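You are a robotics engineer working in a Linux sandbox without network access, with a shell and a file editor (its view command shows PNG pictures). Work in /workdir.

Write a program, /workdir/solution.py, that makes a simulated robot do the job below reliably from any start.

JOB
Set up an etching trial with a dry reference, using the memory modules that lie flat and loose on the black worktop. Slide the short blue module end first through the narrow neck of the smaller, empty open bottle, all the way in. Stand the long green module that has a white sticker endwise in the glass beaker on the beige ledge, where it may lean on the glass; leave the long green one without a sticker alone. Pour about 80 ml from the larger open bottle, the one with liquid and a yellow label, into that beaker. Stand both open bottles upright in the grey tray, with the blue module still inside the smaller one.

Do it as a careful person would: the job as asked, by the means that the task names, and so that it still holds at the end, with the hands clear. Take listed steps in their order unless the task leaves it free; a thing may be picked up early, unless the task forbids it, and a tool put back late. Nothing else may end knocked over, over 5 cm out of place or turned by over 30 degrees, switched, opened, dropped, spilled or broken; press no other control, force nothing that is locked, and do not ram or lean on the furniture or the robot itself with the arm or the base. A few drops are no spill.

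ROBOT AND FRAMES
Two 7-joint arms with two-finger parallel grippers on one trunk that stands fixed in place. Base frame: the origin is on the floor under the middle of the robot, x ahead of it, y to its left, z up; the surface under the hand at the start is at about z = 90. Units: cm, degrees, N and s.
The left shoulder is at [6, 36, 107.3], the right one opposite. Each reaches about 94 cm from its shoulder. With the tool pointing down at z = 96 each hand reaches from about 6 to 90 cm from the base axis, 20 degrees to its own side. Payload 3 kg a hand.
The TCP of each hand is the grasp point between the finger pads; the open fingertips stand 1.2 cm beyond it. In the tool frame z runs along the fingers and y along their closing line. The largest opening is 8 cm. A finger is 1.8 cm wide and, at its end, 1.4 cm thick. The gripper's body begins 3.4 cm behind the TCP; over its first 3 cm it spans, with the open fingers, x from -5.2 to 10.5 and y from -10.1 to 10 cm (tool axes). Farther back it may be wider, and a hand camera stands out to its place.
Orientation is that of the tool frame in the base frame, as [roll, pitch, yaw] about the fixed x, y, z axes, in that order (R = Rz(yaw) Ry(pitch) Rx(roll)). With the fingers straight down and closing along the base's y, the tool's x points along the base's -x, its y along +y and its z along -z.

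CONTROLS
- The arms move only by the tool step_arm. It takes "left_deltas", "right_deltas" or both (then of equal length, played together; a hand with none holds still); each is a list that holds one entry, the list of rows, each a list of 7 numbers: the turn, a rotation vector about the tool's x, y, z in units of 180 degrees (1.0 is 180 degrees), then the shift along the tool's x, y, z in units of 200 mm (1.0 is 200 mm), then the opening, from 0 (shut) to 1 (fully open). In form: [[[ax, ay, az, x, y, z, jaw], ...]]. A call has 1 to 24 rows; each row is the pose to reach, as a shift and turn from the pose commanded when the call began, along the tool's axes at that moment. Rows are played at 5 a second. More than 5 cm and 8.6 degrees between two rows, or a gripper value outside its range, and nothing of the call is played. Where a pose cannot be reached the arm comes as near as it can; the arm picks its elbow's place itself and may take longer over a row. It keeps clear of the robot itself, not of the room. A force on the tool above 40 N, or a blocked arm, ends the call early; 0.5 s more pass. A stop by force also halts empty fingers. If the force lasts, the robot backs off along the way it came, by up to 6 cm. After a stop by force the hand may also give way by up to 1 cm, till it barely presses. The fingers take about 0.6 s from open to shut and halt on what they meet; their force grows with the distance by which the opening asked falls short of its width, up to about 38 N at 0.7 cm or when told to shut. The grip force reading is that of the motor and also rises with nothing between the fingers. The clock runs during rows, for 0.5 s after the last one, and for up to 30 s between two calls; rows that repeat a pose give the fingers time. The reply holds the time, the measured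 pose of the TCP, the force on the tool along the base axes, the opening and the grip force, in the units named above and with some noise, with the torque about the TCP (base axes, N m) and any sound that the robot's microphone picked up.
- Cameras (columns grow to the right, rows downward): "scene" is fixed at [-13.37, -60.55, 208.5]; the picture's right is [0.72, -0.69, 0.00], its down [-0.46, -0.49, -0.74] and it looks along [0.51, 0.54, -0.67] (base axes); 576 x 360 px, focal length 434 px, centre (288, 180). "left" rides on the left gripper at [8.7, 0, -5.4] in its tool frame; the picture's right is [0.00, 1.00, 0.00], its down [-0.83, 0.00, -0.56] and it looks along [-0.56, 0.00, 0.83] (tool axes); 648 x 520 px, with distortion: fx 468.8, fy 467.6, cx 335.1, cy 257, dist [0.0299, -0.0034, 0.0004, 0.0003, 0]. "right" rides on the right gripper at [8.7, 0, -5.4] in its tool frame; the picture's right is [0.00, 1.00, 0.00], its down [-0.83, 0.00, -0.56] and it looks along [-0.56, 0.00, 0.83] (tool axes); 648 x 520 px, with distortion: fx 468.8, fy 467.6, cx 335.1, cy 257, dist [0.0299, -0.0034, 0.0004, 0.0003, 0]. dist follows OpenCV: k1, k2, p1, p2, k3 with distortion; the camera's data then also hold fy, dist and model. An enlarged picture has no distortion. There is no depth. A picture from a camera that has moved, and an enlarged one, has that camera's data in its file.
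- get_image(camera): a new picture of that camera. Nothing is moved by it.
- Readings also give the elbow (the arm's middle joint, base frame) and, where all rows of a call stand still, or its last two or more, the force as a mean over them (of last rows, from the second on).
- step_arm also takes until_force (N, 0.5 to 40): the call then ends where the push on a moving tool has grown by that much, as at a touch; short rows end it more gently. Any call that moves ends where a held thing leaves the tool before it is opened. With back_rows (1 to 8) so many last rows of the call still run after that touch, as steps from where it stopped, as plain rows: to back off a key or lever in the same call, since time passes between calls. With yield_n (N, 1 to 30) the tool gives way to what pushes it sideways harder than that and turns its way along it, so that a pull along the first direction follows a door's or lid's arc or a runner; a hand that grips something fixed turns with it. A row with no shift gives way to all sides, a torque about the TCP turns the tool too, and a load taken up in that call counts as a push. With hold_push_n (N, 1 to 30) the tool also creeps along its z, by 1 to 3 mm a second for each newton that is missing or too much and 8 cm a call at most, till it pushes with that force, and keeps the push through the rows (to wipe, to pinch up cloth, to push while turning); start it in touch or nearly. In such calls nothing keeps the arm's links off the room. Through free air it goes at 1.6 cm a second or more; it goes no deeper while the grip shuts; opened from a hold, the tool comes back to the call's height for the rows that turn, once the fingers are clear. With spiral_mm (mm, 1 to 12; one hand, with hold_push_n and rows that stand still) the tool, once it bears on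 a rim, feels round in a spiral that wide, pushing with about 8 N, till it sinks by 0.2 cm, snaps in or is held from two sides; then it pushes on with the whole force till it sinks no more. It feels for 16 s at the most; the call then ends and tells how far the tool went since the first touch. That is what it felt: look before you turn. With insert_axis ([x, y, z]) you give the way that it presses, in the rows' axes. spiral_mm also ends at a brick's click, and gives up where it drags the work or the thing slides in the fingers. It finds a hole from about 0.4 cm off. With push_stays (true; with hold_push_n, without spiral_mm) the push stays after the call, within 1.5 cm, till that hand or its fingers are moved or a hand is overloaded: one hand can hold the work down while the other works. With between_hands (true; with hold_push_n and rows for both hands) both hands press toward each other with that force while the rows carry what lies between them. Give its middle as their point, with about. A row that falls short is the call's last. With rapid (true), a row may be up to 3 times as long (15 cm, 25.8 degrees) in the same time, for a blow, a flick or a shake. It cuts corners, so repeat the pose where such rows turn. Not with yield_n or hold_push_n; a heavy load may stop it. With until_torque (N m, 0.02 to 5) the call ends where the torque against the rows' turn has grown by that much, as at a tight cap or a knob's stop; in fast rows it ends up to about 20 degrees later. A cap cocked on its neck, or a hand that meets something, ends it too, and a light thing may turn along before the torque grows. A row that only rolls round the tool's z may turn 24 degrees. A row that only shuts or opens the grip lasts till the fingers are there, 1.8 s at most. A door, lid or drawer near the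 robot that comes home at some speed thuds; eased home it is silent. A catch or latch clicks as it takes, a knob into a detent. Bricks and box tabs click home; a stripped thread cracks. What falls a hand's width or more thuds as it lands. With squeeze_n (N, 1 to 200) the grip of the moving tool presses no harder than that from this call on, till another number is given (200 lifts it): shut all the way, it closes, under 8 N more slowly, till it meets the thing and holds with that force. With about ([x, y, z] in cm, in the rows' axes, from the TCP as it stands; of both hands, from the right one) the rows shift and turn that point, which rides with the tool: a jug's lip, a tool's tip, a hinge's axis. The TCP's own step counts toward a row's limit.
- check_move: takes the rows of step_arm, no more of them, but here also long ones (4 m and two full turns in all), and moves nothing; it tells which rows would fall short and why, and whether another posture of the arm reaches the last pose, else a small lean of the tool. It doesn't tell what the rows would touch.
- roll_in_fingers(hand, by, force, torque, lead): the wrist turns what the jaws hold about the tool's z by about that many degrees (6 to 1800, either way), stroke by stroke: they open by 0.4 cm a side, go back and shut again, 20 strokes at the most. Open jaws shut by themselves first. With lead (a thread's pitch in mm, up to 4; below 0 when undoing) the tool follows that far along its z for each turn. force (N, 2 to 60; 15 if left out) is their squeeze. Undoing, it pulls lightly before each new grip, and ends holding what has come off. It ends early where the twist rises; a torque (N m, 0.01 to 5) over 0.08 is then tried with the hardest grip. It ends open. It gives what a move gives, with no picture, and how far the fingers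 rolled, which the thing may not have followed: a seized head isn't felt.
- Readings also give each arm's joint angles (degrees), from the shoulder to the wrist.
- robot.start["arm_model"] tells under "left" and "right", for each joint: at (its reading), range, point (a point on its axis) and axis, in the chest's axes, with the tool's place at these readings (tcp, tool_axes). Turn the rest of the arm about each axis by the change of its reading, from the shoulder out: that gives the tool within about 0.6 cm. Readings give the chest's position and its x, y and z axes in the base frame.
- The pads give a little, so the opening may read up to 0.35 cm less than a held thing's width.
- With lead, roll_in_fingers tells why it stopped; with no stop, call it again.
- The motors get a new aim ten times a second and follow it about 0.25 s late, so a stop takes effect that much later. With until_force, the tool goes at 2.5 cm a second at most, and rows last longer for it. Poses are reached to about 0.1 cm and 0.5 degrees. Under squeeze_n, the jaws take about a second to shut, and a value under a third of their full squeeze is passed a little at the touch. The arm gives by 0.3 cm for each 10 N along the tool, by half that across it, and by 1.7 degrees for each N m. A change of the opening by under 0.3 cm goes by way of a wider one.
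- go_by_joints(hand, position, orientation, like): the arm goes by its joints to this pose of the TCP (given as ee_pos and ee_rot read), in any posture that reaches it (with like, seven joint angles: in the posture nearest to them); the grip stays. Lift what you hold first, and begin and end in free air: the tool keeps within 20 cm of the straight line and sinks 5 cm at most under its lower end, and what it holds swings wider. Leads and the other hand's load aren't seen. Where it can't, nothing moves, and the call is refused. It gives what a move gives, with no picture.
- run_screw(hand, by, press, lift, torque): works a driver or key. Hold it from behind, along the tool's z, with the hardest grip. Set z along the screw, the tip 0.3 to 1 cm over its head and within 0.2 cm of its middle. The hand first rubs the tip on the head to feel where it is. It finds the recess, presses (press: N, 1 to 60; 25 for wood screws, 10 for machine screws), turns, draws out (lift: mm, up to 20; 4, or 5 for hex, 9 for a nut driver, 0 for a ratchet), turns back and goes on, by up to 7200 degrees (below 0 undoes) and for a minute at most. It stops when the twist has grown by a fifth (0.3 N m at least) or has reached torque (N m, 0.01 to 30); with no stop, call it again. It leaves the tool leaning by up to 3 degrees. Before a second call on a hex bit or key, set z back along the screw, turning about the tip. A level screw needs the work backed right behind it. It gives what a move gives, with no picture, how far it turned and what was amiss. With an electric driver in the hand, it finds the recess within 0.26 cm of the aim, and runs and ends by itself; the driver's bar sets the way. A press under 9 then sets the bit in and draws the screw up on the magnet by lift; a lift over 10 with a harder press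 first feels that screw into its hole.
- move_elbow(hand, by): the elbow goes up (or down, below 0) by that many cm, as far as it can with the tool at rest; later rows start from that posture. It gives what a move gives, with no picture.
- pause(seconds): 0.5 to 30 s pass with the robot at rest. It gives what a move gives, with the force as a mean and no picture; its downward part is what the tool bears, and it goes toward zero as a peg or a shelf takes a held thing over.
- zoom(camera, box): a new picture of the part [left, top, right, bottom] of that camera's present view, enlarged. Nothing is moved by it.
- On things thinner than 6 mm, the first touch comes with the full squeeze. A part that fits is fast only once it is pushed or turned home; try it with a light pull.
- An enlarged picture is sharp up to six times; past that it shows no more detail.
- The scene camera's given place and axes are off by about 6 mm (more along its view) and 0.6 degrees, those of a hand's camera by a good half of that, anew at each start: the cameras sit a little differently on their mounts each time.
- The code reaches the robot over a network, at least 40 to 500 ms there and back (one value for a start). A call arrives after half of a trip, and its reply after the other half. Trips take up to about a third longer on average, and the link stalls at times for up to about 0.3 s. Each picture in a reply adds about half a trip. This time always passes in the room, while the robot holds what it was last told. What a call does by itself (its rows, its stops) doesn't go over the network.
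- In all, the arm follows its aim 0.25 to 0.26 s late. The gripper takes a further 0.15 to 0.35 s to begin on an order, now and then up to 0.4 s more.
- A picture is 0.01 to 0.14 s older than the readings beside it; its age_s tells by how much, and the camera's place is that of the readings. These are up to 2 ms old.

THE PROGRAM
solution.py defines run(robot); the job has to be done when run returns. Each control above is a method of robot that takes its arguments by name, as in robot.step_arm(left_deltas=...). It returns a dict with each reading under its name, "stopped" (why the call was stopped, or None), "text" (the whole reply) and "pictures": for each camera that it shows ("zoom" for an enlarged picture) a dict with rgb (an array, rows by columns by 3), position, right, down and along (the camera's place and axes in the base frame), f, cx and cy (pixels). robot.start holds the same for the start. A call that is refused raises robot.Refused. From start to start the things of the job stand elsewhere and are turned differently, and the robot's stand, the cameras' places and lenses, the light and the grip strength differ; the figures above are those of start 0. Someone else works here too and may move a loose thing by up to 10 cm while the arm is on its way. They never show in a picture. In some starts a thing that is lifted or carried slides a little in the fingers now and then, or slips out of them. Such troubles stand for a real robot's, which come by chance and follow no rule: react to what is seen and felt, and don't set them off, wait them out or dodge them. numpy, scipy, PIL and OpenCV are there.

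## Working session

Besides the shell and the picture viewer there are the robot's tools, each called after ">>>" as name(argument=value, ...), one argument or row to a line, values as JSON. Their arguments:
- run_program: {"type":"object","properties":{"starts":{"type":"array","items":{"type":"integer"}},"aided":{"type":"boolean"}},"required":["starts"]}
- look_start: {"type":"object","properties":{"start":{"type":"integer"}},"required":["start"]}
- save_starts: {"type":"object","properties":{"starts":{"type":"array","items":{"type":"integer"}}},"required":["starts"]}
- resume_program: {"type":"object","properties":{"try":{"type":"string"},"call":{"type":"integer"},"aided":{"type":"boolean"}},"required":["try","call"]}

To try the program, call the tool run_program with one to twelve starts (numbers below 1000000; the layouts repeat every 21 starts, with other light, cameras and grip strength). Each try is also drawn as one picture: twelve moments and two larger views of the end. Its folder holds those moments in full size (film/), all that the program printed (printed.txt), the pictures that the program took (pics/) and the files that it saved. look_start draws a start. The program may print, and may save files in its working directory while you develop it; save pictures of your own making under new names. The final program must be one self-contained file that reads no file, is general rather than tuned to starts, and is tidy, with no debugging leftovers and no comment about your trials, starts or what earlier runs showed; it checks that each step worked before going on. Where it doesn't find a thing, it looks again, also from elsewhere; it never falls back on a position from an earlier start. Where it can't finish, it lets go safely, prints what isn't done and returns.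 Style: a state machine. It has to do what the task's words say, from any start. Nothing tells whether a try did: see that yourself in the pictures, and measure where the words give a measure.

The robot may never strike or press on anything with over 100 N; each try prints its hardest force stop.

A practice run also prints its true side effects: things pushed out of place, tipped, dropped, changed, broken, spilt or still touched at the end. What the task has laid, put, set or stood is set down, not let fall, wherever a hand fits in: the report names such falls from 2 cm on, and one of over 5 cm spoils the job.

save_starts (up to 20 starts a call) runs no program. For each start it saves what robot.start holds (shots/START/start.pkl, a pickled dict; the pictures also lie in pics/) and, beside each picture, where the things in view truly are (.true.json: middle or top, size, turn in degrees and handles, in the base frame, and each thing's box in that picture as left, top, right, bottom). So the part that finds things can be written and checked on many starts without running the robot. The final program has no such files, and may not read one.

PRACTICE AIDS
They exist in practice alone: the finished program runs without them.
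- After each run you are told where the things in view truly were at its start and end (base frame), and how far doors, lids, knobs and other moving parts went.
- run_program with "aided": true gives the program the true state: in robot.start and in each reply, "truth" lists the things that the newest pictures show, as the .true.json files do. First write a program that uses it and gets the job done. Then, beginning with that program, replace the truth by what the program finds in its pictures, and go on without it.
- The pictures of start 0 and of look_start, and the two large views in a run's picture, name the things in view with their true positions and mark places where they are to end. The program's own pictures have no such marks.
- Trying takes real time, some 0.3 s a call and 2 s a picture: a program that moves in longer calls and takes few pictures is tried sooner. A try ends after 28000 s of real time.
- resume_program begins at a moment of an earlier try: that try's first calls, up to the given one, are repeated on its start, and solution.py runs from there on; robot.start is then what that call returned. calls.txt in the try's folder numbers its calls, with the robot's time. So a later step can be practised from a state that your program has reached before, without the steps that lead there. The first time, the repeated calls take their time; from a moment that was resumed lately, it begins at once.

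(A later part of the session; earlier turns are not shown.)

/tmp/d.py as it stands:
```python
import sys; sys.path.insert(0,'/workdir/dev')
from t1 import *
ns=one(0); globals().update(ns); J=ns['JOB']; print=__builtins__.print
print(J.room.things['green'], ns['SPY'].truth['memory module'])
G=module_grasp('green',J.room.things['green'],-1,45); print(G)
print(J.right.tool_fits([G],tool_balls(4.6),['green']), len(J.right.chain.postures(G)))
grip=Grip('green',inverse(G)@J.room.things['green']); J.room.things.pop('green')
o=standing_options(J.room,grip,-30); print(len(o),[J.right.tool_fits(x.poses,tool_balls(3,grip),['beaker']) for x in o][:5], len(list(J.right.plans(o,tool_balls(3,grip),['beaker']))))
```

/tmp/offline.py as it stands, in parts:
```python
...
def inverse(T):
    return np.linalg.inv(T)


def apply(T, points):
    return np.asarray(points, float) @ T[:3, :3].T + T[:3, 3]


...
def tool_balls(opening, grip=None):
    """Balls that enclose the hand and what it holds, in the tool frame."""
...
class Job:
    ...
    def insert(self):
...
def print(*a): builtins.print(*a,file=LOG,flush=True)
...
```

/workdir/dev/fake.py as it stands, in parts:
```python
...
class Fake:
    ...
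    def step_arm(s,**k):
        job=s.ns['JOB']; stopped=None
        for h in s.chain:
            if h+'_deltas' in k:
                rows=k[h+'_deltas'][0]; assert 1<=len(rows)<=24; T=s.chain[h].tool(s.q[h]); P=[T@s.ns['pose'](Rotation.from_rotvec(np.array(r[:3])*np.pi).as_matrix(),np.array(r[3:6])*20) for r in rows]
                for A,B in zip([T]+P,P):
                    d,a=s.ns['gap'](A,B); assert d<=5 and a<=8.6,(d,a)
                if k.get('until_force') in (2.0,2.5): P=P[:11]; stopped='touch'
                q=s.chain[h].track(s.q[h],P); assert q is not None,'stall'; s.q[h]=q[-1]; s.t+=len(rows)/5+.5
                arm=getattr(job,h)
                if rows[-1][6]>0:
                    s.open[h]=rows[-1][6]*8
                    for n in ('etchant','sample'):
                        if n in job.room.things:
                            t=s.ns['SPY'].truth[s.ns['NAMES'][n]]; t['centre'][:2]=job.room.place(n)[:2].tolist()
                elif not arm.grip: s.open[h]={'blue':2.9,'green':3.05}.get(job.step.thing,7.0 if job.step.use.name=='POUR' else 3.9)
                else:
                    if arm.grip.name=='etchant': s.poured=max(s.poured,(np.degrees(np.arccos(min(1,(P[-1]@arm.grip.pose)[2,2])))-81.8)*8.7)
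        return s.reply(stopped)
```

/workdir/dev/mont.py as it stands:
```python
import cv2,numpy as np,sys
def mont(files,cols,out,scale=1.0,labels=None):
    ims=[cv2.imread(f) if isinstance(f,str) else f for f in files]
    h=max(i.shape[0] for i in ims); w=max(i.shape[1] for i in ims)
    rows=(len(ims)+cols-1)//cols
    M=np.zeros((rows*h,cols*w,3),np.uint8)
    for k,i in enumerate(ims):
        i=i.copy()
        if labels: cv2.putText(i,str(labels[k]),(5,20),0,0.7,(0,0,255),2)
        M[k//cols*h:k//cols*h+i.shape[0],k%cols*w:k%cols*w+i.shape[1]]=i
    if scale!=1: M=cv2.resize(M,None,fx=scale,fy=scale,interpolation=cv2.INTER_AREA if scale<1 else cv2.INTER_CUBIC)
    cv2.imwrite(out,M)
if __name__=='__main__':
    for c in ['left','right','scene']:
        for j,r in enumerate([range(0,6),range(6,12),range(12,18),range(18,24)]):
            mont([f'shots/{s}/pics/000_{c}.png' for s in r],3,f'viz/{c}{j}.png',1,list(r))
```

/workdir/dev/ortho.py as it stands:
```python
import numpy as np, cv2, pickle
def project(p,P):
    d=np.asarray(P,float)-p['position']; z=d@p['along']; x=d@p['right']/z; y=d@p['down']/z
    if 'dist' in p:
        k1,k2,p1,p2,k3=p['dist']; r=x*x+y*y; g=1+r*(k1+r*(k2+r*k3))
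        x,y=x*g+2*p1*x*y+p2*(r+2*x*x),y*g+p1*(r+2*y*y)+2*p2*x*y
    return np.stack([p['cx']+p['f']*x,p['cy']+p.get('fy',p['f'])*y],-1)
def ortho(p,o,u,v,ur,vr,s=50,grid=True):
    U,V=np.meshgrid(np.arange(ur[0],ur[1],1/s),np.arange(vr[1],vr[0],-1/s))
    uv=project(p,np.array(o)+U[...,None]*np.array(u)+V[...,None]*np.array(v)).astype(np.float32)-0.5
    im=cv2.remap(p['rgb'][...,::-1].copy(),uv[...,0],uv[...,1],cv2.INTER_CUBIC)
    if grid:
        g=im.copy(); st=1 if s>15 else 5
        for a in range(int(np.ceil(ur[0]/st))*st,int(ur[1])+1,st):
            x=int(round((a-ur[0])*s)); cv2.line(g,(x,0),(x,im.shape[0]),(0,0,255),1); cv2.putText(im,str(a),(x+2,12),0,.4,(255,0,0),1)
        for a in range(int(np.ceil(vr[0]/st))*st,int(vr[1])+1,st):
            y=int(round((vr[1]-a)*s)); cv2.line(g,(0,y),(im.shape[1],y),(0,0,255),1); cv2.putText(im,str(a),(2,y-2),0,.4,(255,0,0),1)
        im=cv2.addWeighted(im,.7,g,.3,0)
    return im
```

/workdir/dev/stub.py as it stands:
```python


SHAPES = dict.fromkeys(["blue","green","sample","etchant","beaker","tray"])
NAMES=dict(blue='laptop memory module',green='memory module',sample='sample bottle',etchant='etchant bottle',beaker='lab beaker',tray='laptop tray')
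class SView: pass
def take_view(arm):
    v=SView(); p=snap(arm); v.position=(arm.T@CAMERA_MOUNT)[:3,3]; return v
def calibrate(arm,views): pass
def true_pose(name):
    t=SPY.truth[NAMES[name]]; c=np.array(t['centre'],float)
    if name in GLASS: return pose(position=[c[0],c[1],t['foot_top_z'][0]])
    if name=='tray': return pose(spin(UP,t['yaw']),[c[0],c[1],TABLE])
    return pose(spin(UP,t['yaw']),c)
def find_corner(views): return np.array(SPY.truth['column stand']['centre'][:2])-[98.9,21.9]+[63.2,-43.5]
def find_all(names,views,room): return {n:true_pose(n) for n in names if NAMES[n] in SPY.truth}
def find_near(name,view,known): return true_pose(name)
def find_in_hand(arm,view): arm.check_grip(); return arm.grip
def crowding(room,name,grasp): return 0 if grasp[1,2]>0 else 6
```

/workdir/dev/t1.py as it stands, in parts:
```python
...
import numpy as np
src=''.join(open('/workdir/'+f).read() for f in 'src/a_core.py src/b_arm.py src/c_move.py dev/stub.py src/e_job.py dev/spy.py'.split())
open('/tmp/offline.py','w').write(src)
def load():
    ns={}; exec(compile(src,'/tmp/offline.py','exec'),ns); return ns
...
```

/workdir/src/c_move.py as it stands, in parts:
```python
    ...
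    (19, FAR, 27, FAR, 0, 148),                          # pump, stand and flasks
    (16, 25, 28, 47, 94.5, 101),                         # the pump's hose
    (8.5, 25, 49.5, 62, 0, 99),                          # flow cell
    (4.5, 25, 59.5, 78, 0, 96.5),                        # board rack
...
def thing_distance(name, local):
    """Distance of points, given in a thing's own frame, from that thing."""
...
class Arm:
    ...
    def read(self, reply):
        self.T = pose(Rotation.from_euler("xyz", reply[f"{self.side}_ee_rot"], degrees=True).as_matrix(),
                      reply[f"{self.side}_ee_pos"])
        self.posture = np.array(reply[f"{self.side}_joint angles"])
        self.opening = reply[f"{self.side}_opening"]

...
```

```bash
cd /workdir; sed -i 's/ns=one(0); globals().update(ns); J=ns\[.JOB.\]; print=__builtins__.print/ns=one(0); globals().update({k:v for k,v in ns.items() if k!="print"}); J=ns["JOB"]/' /tmp/d.py; OMP_NUM_THREADS=1 python /tmp/d.py | tail -n +2 | cut -c1-300
```

```text
[[-0.16  0.99  0.   70.1 ]
 [-0.99 -0.16  0.   -4.  ]
 [ 0.    0.    1.   90.2 ]
 [ 0.    0.    0.    1.  ]] {'name': 'memory module', 'centre': [70.1, -4.0, 90.2], 'size': [13.3, 3.2, 0.3], 'yaw': -99.0, 'tilt': 2, 'foot_top_z': [90.0, 90.5], 'box': [486, 256, 606, 293]}
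[[ 0.11  0.99  0.11 69.2 ]
 [ 0.7  -0.16  0.7  -9.71]
 [ 0.71  0.   -0.71 91.58]
 [ 0.    0.    0.    1.  ]]
False 30
26 [np.False_, np.False_, np.False_, np.True_, np.False_] 38
```

```bash
cd /workdir; cat >> /tmp/d.py <<'EOF'
B=tool_balls(4.6); C=apply(G,B[:,:3])
print({k:v[:3,3] for k,v in J.room.things.items()})
for n,T in J.room.things.items(): d=thing_distance(n,apply(inverse(T),C))-B[:,3]; print(n,d.min().round(1),B[d.argmin()])
EOF
OMP_NUM_THREADS=1 python /tmp/d.py | tail -n 5 | cut -c1-300
```

```text
{'sample': array([ 60.2, -25.4,  90. ]), 'etchant': array([48.7, 22.3, 90. ]), 'beaker': array([58.5,  3. , 90. ]), 'tray': array([ 39.4, -18.2,  90. ])}
sample 2.8 [  0.    0.  -14.5   4.8]
etchant 30.5 [ 0.  -8.2 -5.3  2.3]
beaker 9.4 [ 0.  -8.2 -5.3  2.3]
tray 11.7 [ 0.  -8.2 -5.3  2.3]
```

```bash
cd /workdir; cat > /tmp/h.py <<'EOF'
import sys; sys.path.insert(0,'dev')
from ortho import *; from mont import mont
ims=[];lab=[]
for z in (92,95,98):
    row=[]
    for f in ('011_start4/sv_R','011_start4/hover','011_start3/sv_L','011_start1/sv_R'):
        p=pickle.load(open(f'runs/{f}.pkl','rb')); d=np.array(p['truth']['column stand']['centre'][:2])-[98.9,21.9]
        ims.append(ortho(p,[d[0],d[1],z],[0,1,0],[1,0,0],(-22,8),(66,88),14)); lab.append(z)
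mont(ims,4,'viz/a.png',1,lab)
EOF
python /tmp/h.py
```

```text
(no output)
```

View /workdir/viz/a.png

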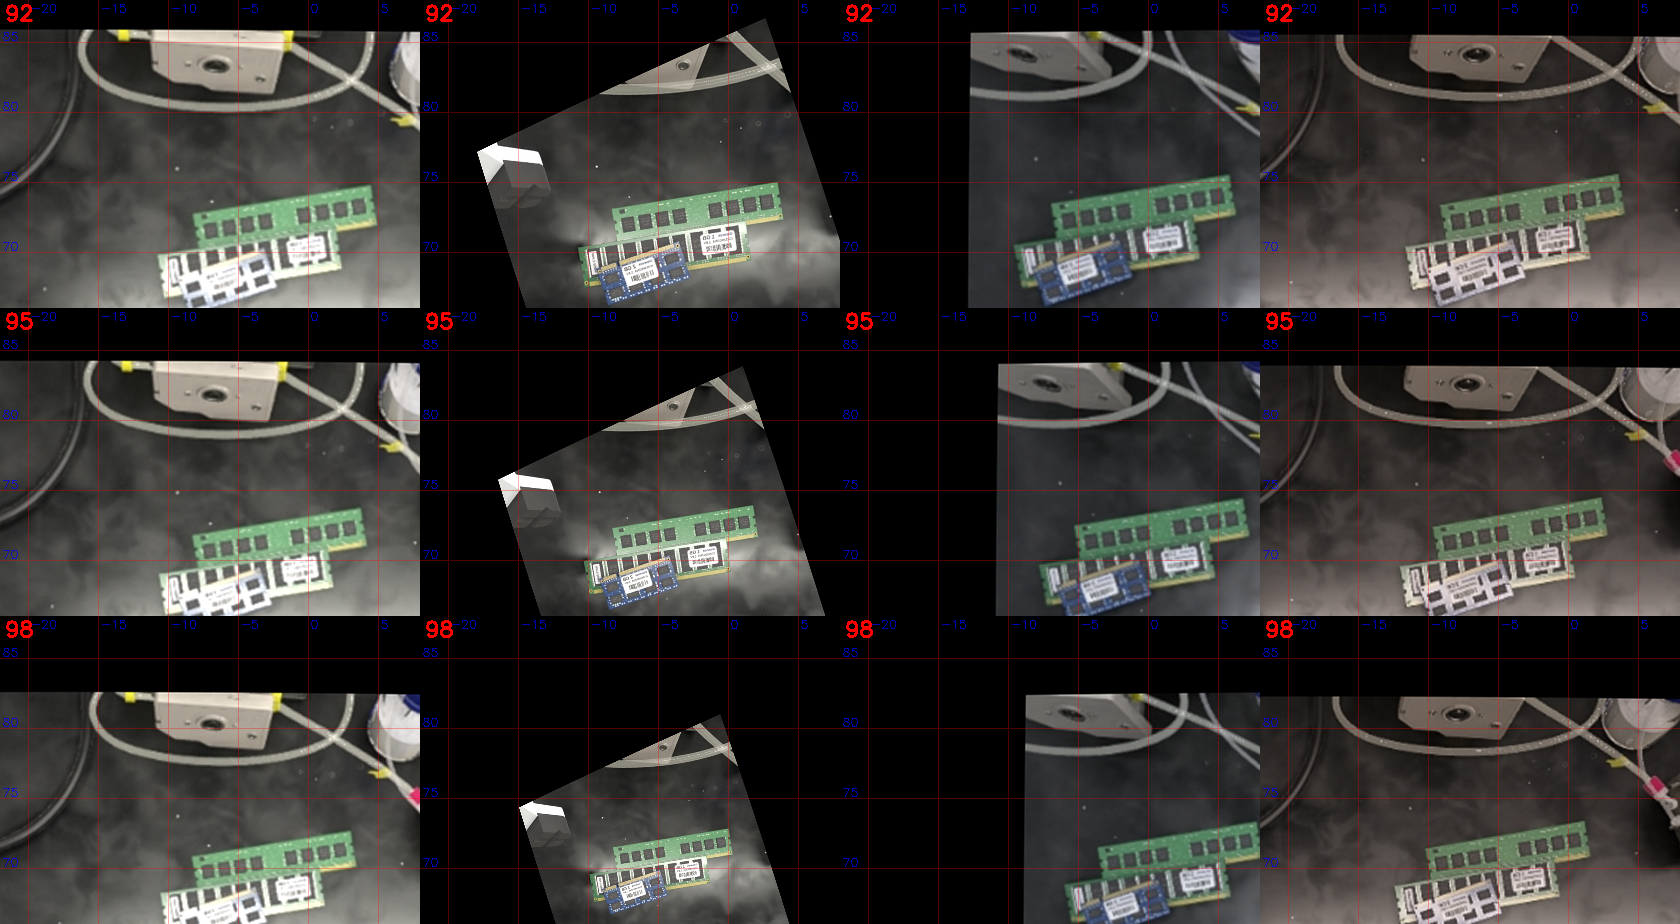

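```bash
cd /workdir; python - <<'EOF'
s=open('src/c_move.py').read()
s=s.replace('''    (16, 25, 28, 47, 94.5, 101),                         # the pump's hose
''','''    (15.5, 25, 34, 47, 95.5, 99.5),                      # middle of the pump's hose
    (17.8, 25, 27, 34, 95.5, 101),                       # its end
''')
open('src/c_move.py','w').write(s)
EOF
export OMP_NUM_THREADS=1; (python dev/t1.py $(seq 0 10) > /tmp/o1 &  python dev/t1.py $(seq 11 20) > /tmp/o2; wait); cat /tmp/o1 /tmp/o2 | cut -c1-420
```

```text
Still running in the background as job /tmp/bash_jobs.1000/4269dbc1f704 (pid 2797).
```

```bash
cd /workdir; ps aux | grep t1.py | head -3; cat /tmp/o1 /tmp/o2 | cut -c1-420
```

```text
agent     2929  0.0  0.0   4320  2680 ?        S    17:50   0:00 grep t1.py
```

```bash
cd /workdir; kill -- -$(cat /tmp/bash_jobs.1000/4269dbc1f704/pid); export OMP_NUM_THREADS=1; timeout 200 python -u -m cProfile -s cumtime dev/t1.py 0 2>&1 | head -24 | cut -c1-420
```

```text
0 |pick_m r c0.0 y72 p45 s31 |insert r c0.0 y-89 p45 s28 |pick_m r c0.0 y81 p45 s38 |stand r c0.0 y-30 p65 s14 |pick_b l c0.0 y59 p20 s33 |pour l c0.3 y29 p20 tw0 h2 s51 |stow l c0.2 y0 p20 h6 s48 |pick_b r c0.0 y0 p90 s39 |stow r c0.5 y-59 p90 h2 s14 <The job is done.> <END real 30> go 66
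         5717578 function calls (5700359 primitive calls) in 31.066 seconds

   Ordered by: cumulative time

   ncalls  tottime  percall  cumtime  percall filename:lineno(function)
    528/1    0.008    0.000   31.069   31.069 {built-in method builtins.exec}
        1    0.000    0.000   31.069   31.069 t1.py:1(<module>)
        1    0.000    0.000   30.210   30.210 t1.py:8(one)
        1    0.000    0.000   29.955   29.955 offline.py:1133(run)
        1    0.000    0.000   29.954   29.954 offline.py:747(run)
       15    0.000    0.000   29.954    1.997 offline.py:1128(g)
       27    0.002    0.000   21.263    0.788 offline.py:487(go)
     1289    4.518    0.004   14.127    0.011 offline.py:361(clearance)
        5    0.009    0.002   11.236    2.247 offline.py:406(carry_plan)
       58    0.068    0.001   10.663    0.184 offline.py:386(plans)
      275    0.004    0.000   10.169    0.037 offline.py:381(trace)
        4    0.000    0.000    9.914    2.479 offline.py:853(reach_for)
      824    0.062    0.000    9.817    0.012 offline.py:371(discomfort)
      338    0.857    0.003    9.797    0.029 offline.py:224(track)
        2    0.000    0.000    9.076    4.538 offline.py:1055(stow)
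     2240    0.212    0.000    8.753    0.004 offline.py:296(clearance)
        2    0.001    0.000    8.239    4.119 offline.py:1005(pick_bottle)
    18245    2.274    0.000    6.745    0.000 offline.py:264(box_distance)
```

```bash
cd /workdir; cat > dev/build.sh <<'EOF'
#!/bin/sh
# usage: build.sh stub|dev|final
cd /workdir
case $1 in
stub) cat src/a_core.py src/b_arm.py src/c_move.py dev/stub.py src/e_job.py dev/spy.py > solution.py;;
dev) cat src/a_core.py src/b_arm.py src/c_move.py src/d_eye.py src/e_job.py dev/spy.py > solution.py;;
final) cat src/a_core.py src/b_arm.py src/c_move.py src/d_eye.py src/e_job.py > solution.py;;
esac
python -c "import ast;ast.parse(open('solution.py').read())"; wc -l solution.py
EOF
chmod +x dev/build.sh; dev/build.sh stub
export OMP_NUM_THREADS=1; (for n in $(seq 1 20); do timeout 100 python -u dev/t1.py $n || echo "$n timeout"; done > /tmp/o1 2>&1 &) 
```

```text
1138 solution.py
```

>>> run_program(
  starts=[0],
  aided=true,
)

```text
start 0: the program ran to its end; ended at 397 s after 181 calls; force stops 0; side effects: none; picture: runs/013_start0/film.png
truly, at the start (base frame, cm): laptop memory module middle [68.6, -5.7, 90.5], turned 72.0 degrees; sample bottle top [60.2, -25.4, 90.4], turned -2.0 degrees; column stand middle [98.9, 21.9, 118.0], turned -90.0 degrees; memory module middle [70.1, -4.0, 90.2], turned -99.0 degrees; beaker top [58.4, 2.9, 90.4], turned -142.0 degrees; etchant bottle middle [48.7, 22.3, 96.8], turned 178.0 degrees; lab beaker middle [58.5, 3.0, 94.7], turned -142.0 degrees; laptop tray middle [39.4, -18.2, 91.6], turned 82.0 degrees; sample bottle middle [60.2, -25.4, 94.7], turned -2.0 degrees; pump plug middle [55.7, -47.7, 107.0], turned -90.0 degrees; thick silicone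 tubing middle [82.7, 7.4, 108.7]; luer collar middle [81.8, 6.0, 105.6], turned -84.0 degrees; luer socket middle [81.3, 5.8, 104.8], turned -84.0 degrees; bluish PTFE tubing middle [82.9, 16.7, 105.7]; white vent plug middle [80.8, 19.8, 103.4], turned -90.0 degrees; luer socket middle [84.5, 14.4, 107.0], turned -145.0 degrees
truly, at the end (base frame, cm): laptop memory module middle [38.8, -22.9, 94.2], turned 64.0 degrees; sample bottle top [38.8, -22.8, 90.8], turned -62.0 degrees; column stand middle [98.9, 21.9, 118.0], turned -90.0 degrees; memory module middle [59.6, 2.3, 96.6], turned -28.0 degrees; beaker top [58.4, 2.9, 90.4], turned -142.0 degrees; etchant bottle middle [39.9, -14.5, 97.2], turned 123.0 degrees; lab beaker middle [58.5, 3.0, 94.7], turned -142.0 degrees; laptop tray middle [39.4, -18.2, 91.6], turned 82.0 degrees; sample bottle middle [38.8, -22.8, 95.1], turned -62.0 degrees; pump plug middle [55.7, -47.7, 107.0], turned -90.0 degrees
truly, parts that move: white tube clamp turns from 0 (shut) to 60 (open) degrees: -0 at the start, -0 to -0 on the way, -0 at the end; tube clamp catch slides from 0 (shut) to 5 (open) mm: -0 at the start, -0 to -0 on the way, -0 at the end; pump rotor turns from 0 (shut) to 360 (open) degrees: -0 at the start, -0 to -0 on the way, -0 at the end
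```

View /workdir/runs/013_start0/film.png

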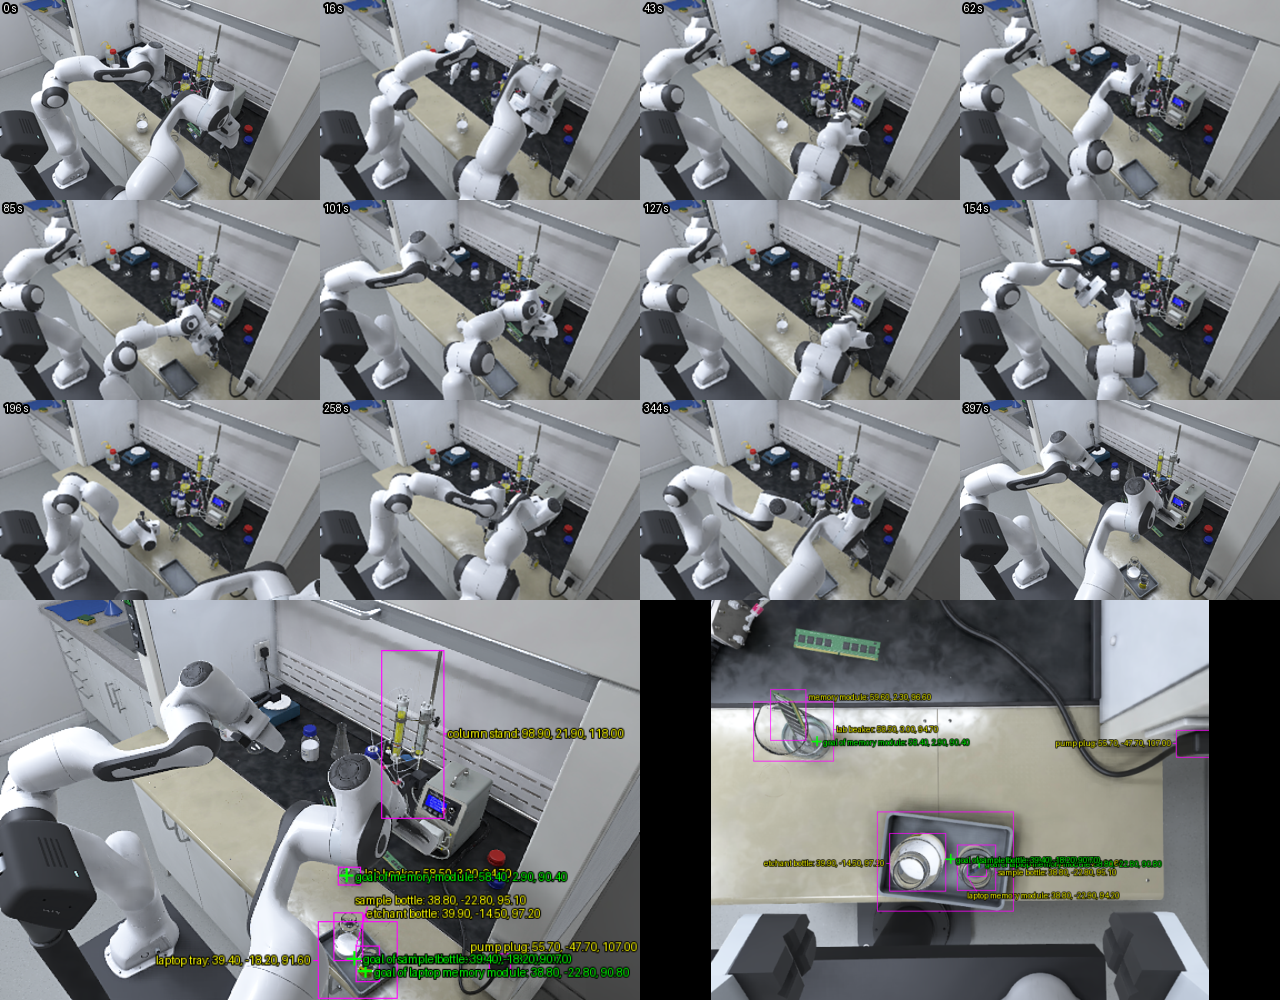

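```bash
cd /workdir; grep -vE "go_b|get_image" runs/013_start0/log.txt | sed -E "s/ q \[.*\]//; s/'until_force'/uf/" | grep -E "==|STOP|uf|pause|At |Done|END|sound|:" | cut -c1-210; ls runs/013_start0/v | grep png | tr '\n' ' '; cat /tmp/o1 | cut -c1-330
```

```text
== orient real 0
ORIENT: the left arm took another posture than planned
== recover real 5
== orient real 5
== survey real 24
== pick_module real 45
  30 step r {uf: 2.0} t 49.5 STOP stopped in row 20 (right hand): the force on the tool changed by as much as was asked; the commanded pose now lies on the row's line, as far along as the tool got [67.78, -8.52
== insert real 91
  46 step r {uf: 1.5} t 73.8  [60.33, -23.93, 104.76] F [-0.1, -0.3, -0.5] open 2.85 
  47 step r {uf: 1.5} t 79.2  [60.3, -24.27, 103.22] F [0.1, -0.1, 0.5] open 2.85 
  48 step r {uf: 1.5} t 84.7  [60.31, -24.18, 101.96] F [0.2, 0.1, 0.3] open 2.85 
  49 step r {uf: 1.5} t 89.1 STOP stopped in row 19 (right hand): the force on the tool changed by as much as was asked; the commanded pose now lies on the row's line, as far along as the tool got [60.33, -24.0
Done: the blue module into the small bottle.
== survey real 161
== pick_module real 182
  72 step r {uf: 2.0} t 126.7 STOP stopped in row 18 (right hand): the force on the tool changed by as much as was asked; the commanded pose now lies on the row's line, as far along as the tool got [68.62, -9.6
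== stand real 219
  88 step r {uf: 4} t 154.0  [60.07, 1.96, 103.4] F [-0.3, -0.7, -0.5] open 3.05 
  90 step r {uf: 2.5} t 157.8 STOP stopped in row 11 (right hand): the force on the tool changed by as much as was asked; the commanded pose now lies on the row's line, as far along as the tool got [60.13, 1.97
Done: the green module into the beaker.
== survey real 284
== pick_bottle real 309
  111 step l {uf: 4} t 195.7  [48.43, 21.68, 97.03] F [-0.9, -0.7, 0.5] open 7.99 
== pour real 347
  114 pause {'seconds': 30} t 230.9 L [0.0, 0.01, -3.34] 7.15 R [-0.02, -0.04, -0.01] 4.64 real 54.8
  125 pause {'seconds': 5} t 258.0 L [0.06, 0.11, -2.95] 7.15 R [-0.09, 0.08, 0.06] 4.64 real 51.2
  126 pause {'seconds': 20} t 278.6 L [-0.03, -0.06, -2.94] 7.15 R [0.03, -0.01, 0.01] 4.64 real 60.2
At 87.0 degrees 41 ml have been poured.
  129 pause {'seconds': 5} t 285.7 L [0.0, 0.0, -2.74] 7.15 R [-0.06, 0.02, -0.06] 4.64 real 42.4
  130 pause {'seconds': 20} t 306.3 L [0.05, -0.01, -2.58] 7.15 R [0.07, -0.03, 0.07] 4.64 real 54.7
At 91.5 degrees 78 ml have been poured.
Done: 80 ml into the beaker.
== stow real 745
  145 step l {uf: 2.5} t 337.0 STOP stopped in row 12 (left hand): the force on the tool changed by as much as was asked; the commanded pose now lies on the row's line, as far along as the tool got [39.14, -14.
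Done: the large bottle into the tray.
== survey real 844
== pick_bottle real 860
  162 step r {uf: 4} t 364.3  [60.22, -25.37, 98.41] F [0.2, 0.9, -0.7] open 8.01 
== stow real 896
  173 step r {uf: 2.5} t 387.2 STOP stopped in row 13 (right hand): the force on the tool changed by as much as was asked; the commanded pose now lies on the row's line, as far along as the tool got [38.75, -22
Done: the small bottle into the tray.
== check real 963
END real 974
007_orient_l.png 010_orient_r.png 015_survey_l.png 018_survey_r.png 024_pick_module_r.png 026_pick_module_r.png 028_pick_module_r.png 033_pick_module_r.png 040_insert_r.png 042_insert_r.png 044_insert_r.png 052_insert_r.png 055_survey_l.png 060_survey_r.png 066_pick_module_r.png 068_pick_module_r.png 070_pick_module_r.png 075_pick_module_r.png 084_stand_r.png 085_stand_l.png 087_stand_l.png 093_stand_l.png 097_survey_l.png 102_survey_r.png 108_pick_bottle_l.png 110_pick_bottle_l.png 117_pour_r.png 119_pour_r.png 121_pour_r.png 123_pour_r.png 127_pour_r.png 131_pour_r.png 139_stow_r.png 141_stow_r.png 143_stow_r.png 149_stow_r.png 153_survey_l.png 155_survey_r.png 159_pick_bottle_r.png 161_pick_bottle_r.png 167_stow_l.png 169_stow_l.png 171_stow_l.png 177_stow_l.png 179_check_l.png 181_check_r.png 1 |pick_m r c0.0 y72 p45 s37 |insert r c0.0 y-90 p45 s28 |pick_m r c0.0 y81 p45 s43 |stand r c0.0 y-29 p65 s13 |pick_b l c0.7 y75 p30 s24 |pour l c0.2 y59 p30 tw0 h6 s28 |stow l c0.0 y59 p30 h6 s42 <STOW: there is no view of the tray> |recove |stow l c0.0 y59 p30 h6 s42 <STOW: there is no view of the tray> |recove |stow l c0.0 y
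2 timeout
3 |pick_m r c0.0 y72 p45 s34 |insert r c1.0 y-59 p45 s13 |pick_m r c0.0 y81 p45 s40 |stand r c0.1 y-29 p65 s11 |pick_b l c0.0 y-105 p20 s24 |pour l c0.6 y-135 p20 tw-30 h2 s6 |stow l c0.4 y-89 p20 h12 s12 |pick_b r c0.7 y180 p70 s31 |stow r c0.4 y134 p70 h2 s12 <The job is done.> <END real 93> go 72
4 |pick_m r c0.0 y72 p45 s37 |insert r c0.0 y90 p45 s17 |pick_m r c0.0 y81 p45 s43 |stand r c0.2 y-15 p65 s13 |pick_b l c0.0 y90 p20 s37 |pour l c0.3 y60 p20 tw0 h2 s46 |stow l c0.4 y105 p20 h6 s41 <STOW: there is no view of the tray> |recove |stow l c0.4 y105 p20 h6 s41 <STOW: there is no view of the tray> |recove |stow l c0.4 
5 |pick_m r c0.0 y72 p45 s31 |insert r c0.0 y-90 p45 s29 |pick_m r c0.0 y81 p45 s35 |stand r c0.1 y-15 p65 s14 |pick_b l c0.0 y-165 p20 s48 |pour l c1.2 y105 p20 tw30 h12 s18 <POUR: there is no view of the beaker> |recove |pour l c1.2 y105 p20 tw30 h12 s18 <POUR: there is no view of the beaker> |recove |pour l c1.2 y105 p20 tw30
6 timeout
7 |pick_m r c1.0 y72 p55 s19 |insert r c0.0 y-89 p35 s25 |pick_m r c1.0 y81 p55 s28 |stand r c0.0 y-15 p55 s10 |pick_b l c0.0 y-120 p20 s38 |pour l c0.2 y-119 p20 tw-30 h2 s7 |stow l c2.1 y165 p20 h12 s49 |pick_b r c0.7 y-30 p70 s33 |stow r c1.6 y-44 p70 h16 s61 <The job is done.> <END real 34> go 64
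8 |pick_m r c0.0 y72 p45 s28 |insert r c0.5 y-104 p45 s24 |pick_m r c0.0 y81 p45 s35 |stand r c0.2 y-15 p65 s15 |pick_b l c0.0 y119 p20 s35 |pour l c0.7 y60 p20 tw0 h12 s55 <POUR: there is no view of the beaker> |recove |pour l c0.7 y60 p20 tw0 h12 s55 |stow l c0.0 y60 p20 h6 s34 |pick_b r c0.0 y0 p90 s25 |stow r c0.4 y-44 p90 h
9 |pick_m r c0.0 y72 p45 s37 |insert r c1.0 y119 p45 s27 |pick_m r c0.0 y81 p45 s43 |stand r c0.2 y-29 p65 s15 |pick_b l c0.0 y59 p20 s31 |pour l c1.3 y-14 p20 tw60 h2 s23 |stow l c0.2 y15 p20 h6 s30 |pick_b r c0.7 y-150 p70 s29 |stow r c0.6 y134 p70 h6 s17 <The job is done.> <END real 32> go 67
10 |pick_m r c0.0 y72 p45 s32 |insert r c1.0 y-120 p45 s19 |pick_m r c0.0 y81 p45 s35 |stand r c0.3 y0 p65 s13 |pick_b l c0.0 y-135 p20 s50 |pour l c0.7 y-150 p20 tw-60 h2 s18 |stow l c0.1 y-164 p20 h16 s58 |pick_b r c0.0 y-30 p90 s20 |stow r c0.2 y-59 p90 h6 s26 <The job is done.> <END real 29> go 67
11 |pick_m r c0.0 y72 p45 s31 |insert r c0.0 y90 p45 s32 |pick_m r c0.0 y81 p45 s36 |stand r c0.9 y30 p65 s48 |pick_b l c0.0 y59 p20 s14 |pour l c0.4 y44 p20 tw30 h2 s12 |stow l c0.0 y44 p20 h6 s33 |pick_b l c0.0 y150 p90 s37 |stow l c1.6 y135 p90 h6 s29 <The job is done.> <END real 37> go 88
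12 |pick_m r c0.0 y72 p45 s34 |insert r c0.5 y-74 p45 s8 |pick_m r c0.0 y81 p45 s40 |stand r c0.5 y0 p65 s10 |pick_b l c0.0 y-149 p20 s41 |pour l c0.5 y-149 p20 tw-60 h2 s10 |stow l c0.1 y-164 p20 h16 s53 |pick_b r c1.4 y-120 p50 s27 |stow r c1.0 y120 p50 h2 s13 <The job is done.> <END real 32> go 63
13 |pick_m r c0.0 y72 p45 s34 |insert r c0.5 y-105 p45 s25 |pick_m r c0.0 y81 p45 s39 |stand r c0.1 y-15 p65 s14 |pick_b l c0.0 y-90 p20 s31 |pour l c0.4 y-74 p20 tw30 h2 s7 |stow l c1.2 y135 p20 h12 s49 |pick_b r c0.0 y90 p90 s15 |stow r c1.2 y-119 p90 h2 s28 <The job is done.> <END real 58> go 80
14 |pick_m r c0.0 y72 p45 s31 |insert r c0.0 y90 p45 s22 |pick_m r c0.0 y81 p45 s38 |stand r c0.0 y-30 p65 s19 |pick_b l c0.0 y180 p20 s49 |pour l c0.9 y-120 p20 tw-30 h2 s24 |stow l c0.1 y-104 p20 h6 s26 |pick_b r c0.0 y0 p90 s32 |stow r c0.4 y-45 p90 h6 s51 <The job is done.> <END real 23> go 63
15 |pick_m r c0.0 y72 p45 s36 |insert r c1.0 y-119 p45 s22 |pick_m r c0.0 y81 p45 s42 |stand r c0.1 y-30 p65 s11 |pick_b l c0.0 y14 p20 s20 |pour l c0.4 y0 p20 tw30 h2 s26 |stow l c0.0 y0 p20 h6 s41 |pick_b r c0.0 y0 p90 s19 |stow r c0.5 y-59 p90 h6 s9 <The job is done.> <END real 38> go 65
16 |pick_m r c0.0 y72 p45 s35 |insert r c0.0 y-90 p45 s31 |pick_m r c0.0 y81 p45 s41 |stand r c0.0 y-30 p65 s20 |pick_b l c0.0 y59 p20 s41 |pour l c0.0 y60 p20 tw0 h2 s55 |stow l c0.0 y59 p20 h6 s64 |pick_b r c0.0 y0 p90 s38 |stow r c0.2 y-30 p90 h2 s26 <The job is done.> <END real 24> go 70
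17 |pick_m r c0.0 y72 p45 s28 |insert r c0.0 y-89 p45 s30 |pick_m r c0.5 y81 p50 s30 |stand r c1.5 y59 p60 s14 |pick_b l c0.0 y105 p20 s47 |pour l c0.2 y90 p20 tw0 h2 s40 <POUR: there is no view of the beaker> |recove |pour l c0.2 y90 p20 tw0 h2 s40 <POUR: there is no view of the beaker> |recove |pour l c0.2 y90 p20 tw0 h2 s40 <
18 timeout
19 |pick_m r c0.0 y72 p45 s34 |insert r c0.5 y-105 p45 s25 |pick_m r c0.0 y81 p45 s39 |stand r c0.2 y-15 p65 s15 |pick_b l c0.0 y-120 p20 s45 |pour l c0.2 y-119 p20 tw-30 h2 s22 |stow l c0.0 y-119 p20 h12 s27 |pick_b r c0.7 y-120 p70 s25 |stow r c0.0 y-120 p70 h2 s35 <The job is done.> <END real 32> go 67
20 |pick_m r c0.0 y72 p45 s37 |insert r c1.0 y-60 p45 s11 |pick_m r c0.0 y81 p45 s43 |stand r c0.1 y-14 p65 s11 |pick_b l c0.0 y165 p20 s33 |pour l c0.9 y104 p20 tw30 h12 s36 <POUR: there is no view of the beaker> |recove |pour l c0.9 y104 p20 tw30 h12 s36 <POUR: there is no view of the beaker> |recove |pour l c0.9 y104 p20 tw30
```

```bash
cd /workdir; head -14 runs/013_start0/log.txt | cut -c1-170; sed -n '/== insert/,/Done/p' runs/013_start0/log.txt | cut -c1-120 | grep step; python -c "
import sys; sys.path.insert(0,'dev')
from mont import mont
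import glob
f=lambda n: glob.glob(f'runs/013_start0/v/{n:03d}_*.png')[0]
ns=(40,44,52,70,75,84,85,93,110)
mont([f(n) for n in ns],3,'viz/a.png',0.85,ns)
ns=(117,123,131,141,143,149,161,171,181)
mont([f(n) for n in ns],3,'viz/b.png',0.85,ns)
"
```

```text
== orient real 0
  1 go_b l  t 1.8  [47.54, 12.25, 125.34] F [-0.2, 0.6, 1.1] open 7.99 q [43, -3, -17, 93, 9, 106, 16] 
  2 go_b l  t 3.3  [41.79, 11.29, 127.65] F [0.4, 0.6, -0.2] open 7.99 q [42, 0, -16, 87, 16, 124, 6] 
ORIENT: the left arm took another posture than planned
== recover real 5
== orient real 5
  3 go_b l  t 5.6  [38.74, 21.97, 124.71] F [-0.7, -0.8, 0.8] open 7.99 q [59, -6, -42, 100, 12, 132, -13] 
  4 go_b l  t 7.2  [34.61, 30.76, 119.8] F [0.1, 0.6, 0.2] open 7.99 q [81, -12, -72, 112, 8, 140, -34] 
  5 go_b l  t 9.0  [31.73, 43.63, 126.44] F [0.3, 0.3, 0.4] open 7.99 q [78, -3, -108, 114, 29, 163, -29] 
  6 go_b l  t 10.8  [44.06, 24.0, 132.72] F [-1.0, 1.1, -1.2] open 7.99 q [87, 34, -107, 77, 25, 144, -15] 
  7 get_image left
  8 go_b r  t 12.7  [45.47, -24.52, 129.29] F [-0.3, -0.6, -0.3] open 7.99 q [-23, -14, 32, 96, 6, 114, 12] 
  9 go_b r  t 14.2  [44.25, -24.09, 132.68] F [0.3, -1.0, 0.1] open 7.99 q [-46, -1, 58, 80, 10, 135, 16] 
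  10 get_image right
  34 step r  t 55.4  [67.74, -8.62, 108.31] F [-0.9, 0.4, -0.1] open 2.85 q [18, 12, 0, 110, 56, 43, 88] 
  39 step r  t 64.7  [60.36, -24.01, 108.04] F [-0.1, -1.1, -0.6] open 2.85 q [94, 56, -90, 107, 12, 76, 89] 
  41 step r  t 66.0  [60.18, -24.04, 106.88] F [-0.6, 0.1, -0.7] open 2.85 q [94, 57, -89, 108, 12, 75, 90] 
  43 step r  t 67.3  [60.31, -23.93, 106.35] F [0.1, -0.2, -1.2] open 2.85 q [94, 58, -89, 108, 13, 75, 90] 
  45 step r  t 68.4  [60.31, -24.13, 106.19] F [-0.6, -0.6, 0.0] open 2.85 q [94, 58, -89, 109, 13, 74, 89] 
  46 step r {'until_force': 1.5} t 73.8  [60.33, -23.93, 104.76] F [-0.1, -0.3, -0.5] open 2.85 q [94, 58, -87, 110, 14,
  47 step r {'until_force': 1.5} t 79.2  [60.3, -24.27, 103.22] F [0.1, -0.1, 0.5] open 2.85 q [94, 59, -86, 111, 15, 71
  48 step r {'until_force': 1.5} t 84.7  [60.31, -24.18, 101.96] F [0.2, 0.1, 0.3] open 2.85 q [93, 59, -85, 111, 15, 70
  49 step r {'until_force': 1.5} t 89.1 STOP stopped in row 19 (right hand): the force on the tool changed by as much as
  50 step r  t 90.7  [60.33, -24.05, 100.86] F [-0.3, 0.3, -0.1] open 4.56 q [93, 60, -84, 112, 16, 69, 92] 
  51 step r  t 92.5  [60.31, -24.0, 103.85] F [0.2, -0.1, -0.4] open 4.56 q [94, 58, -87, 110, 14, 72, 90] 
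  53 step r  t 94.0  [60.37, -24.04, 110.11] F [-0.1, 0.5, 0.8] open 4.56 q [94, 56, -91, 106, 11, 77, 88] 
```

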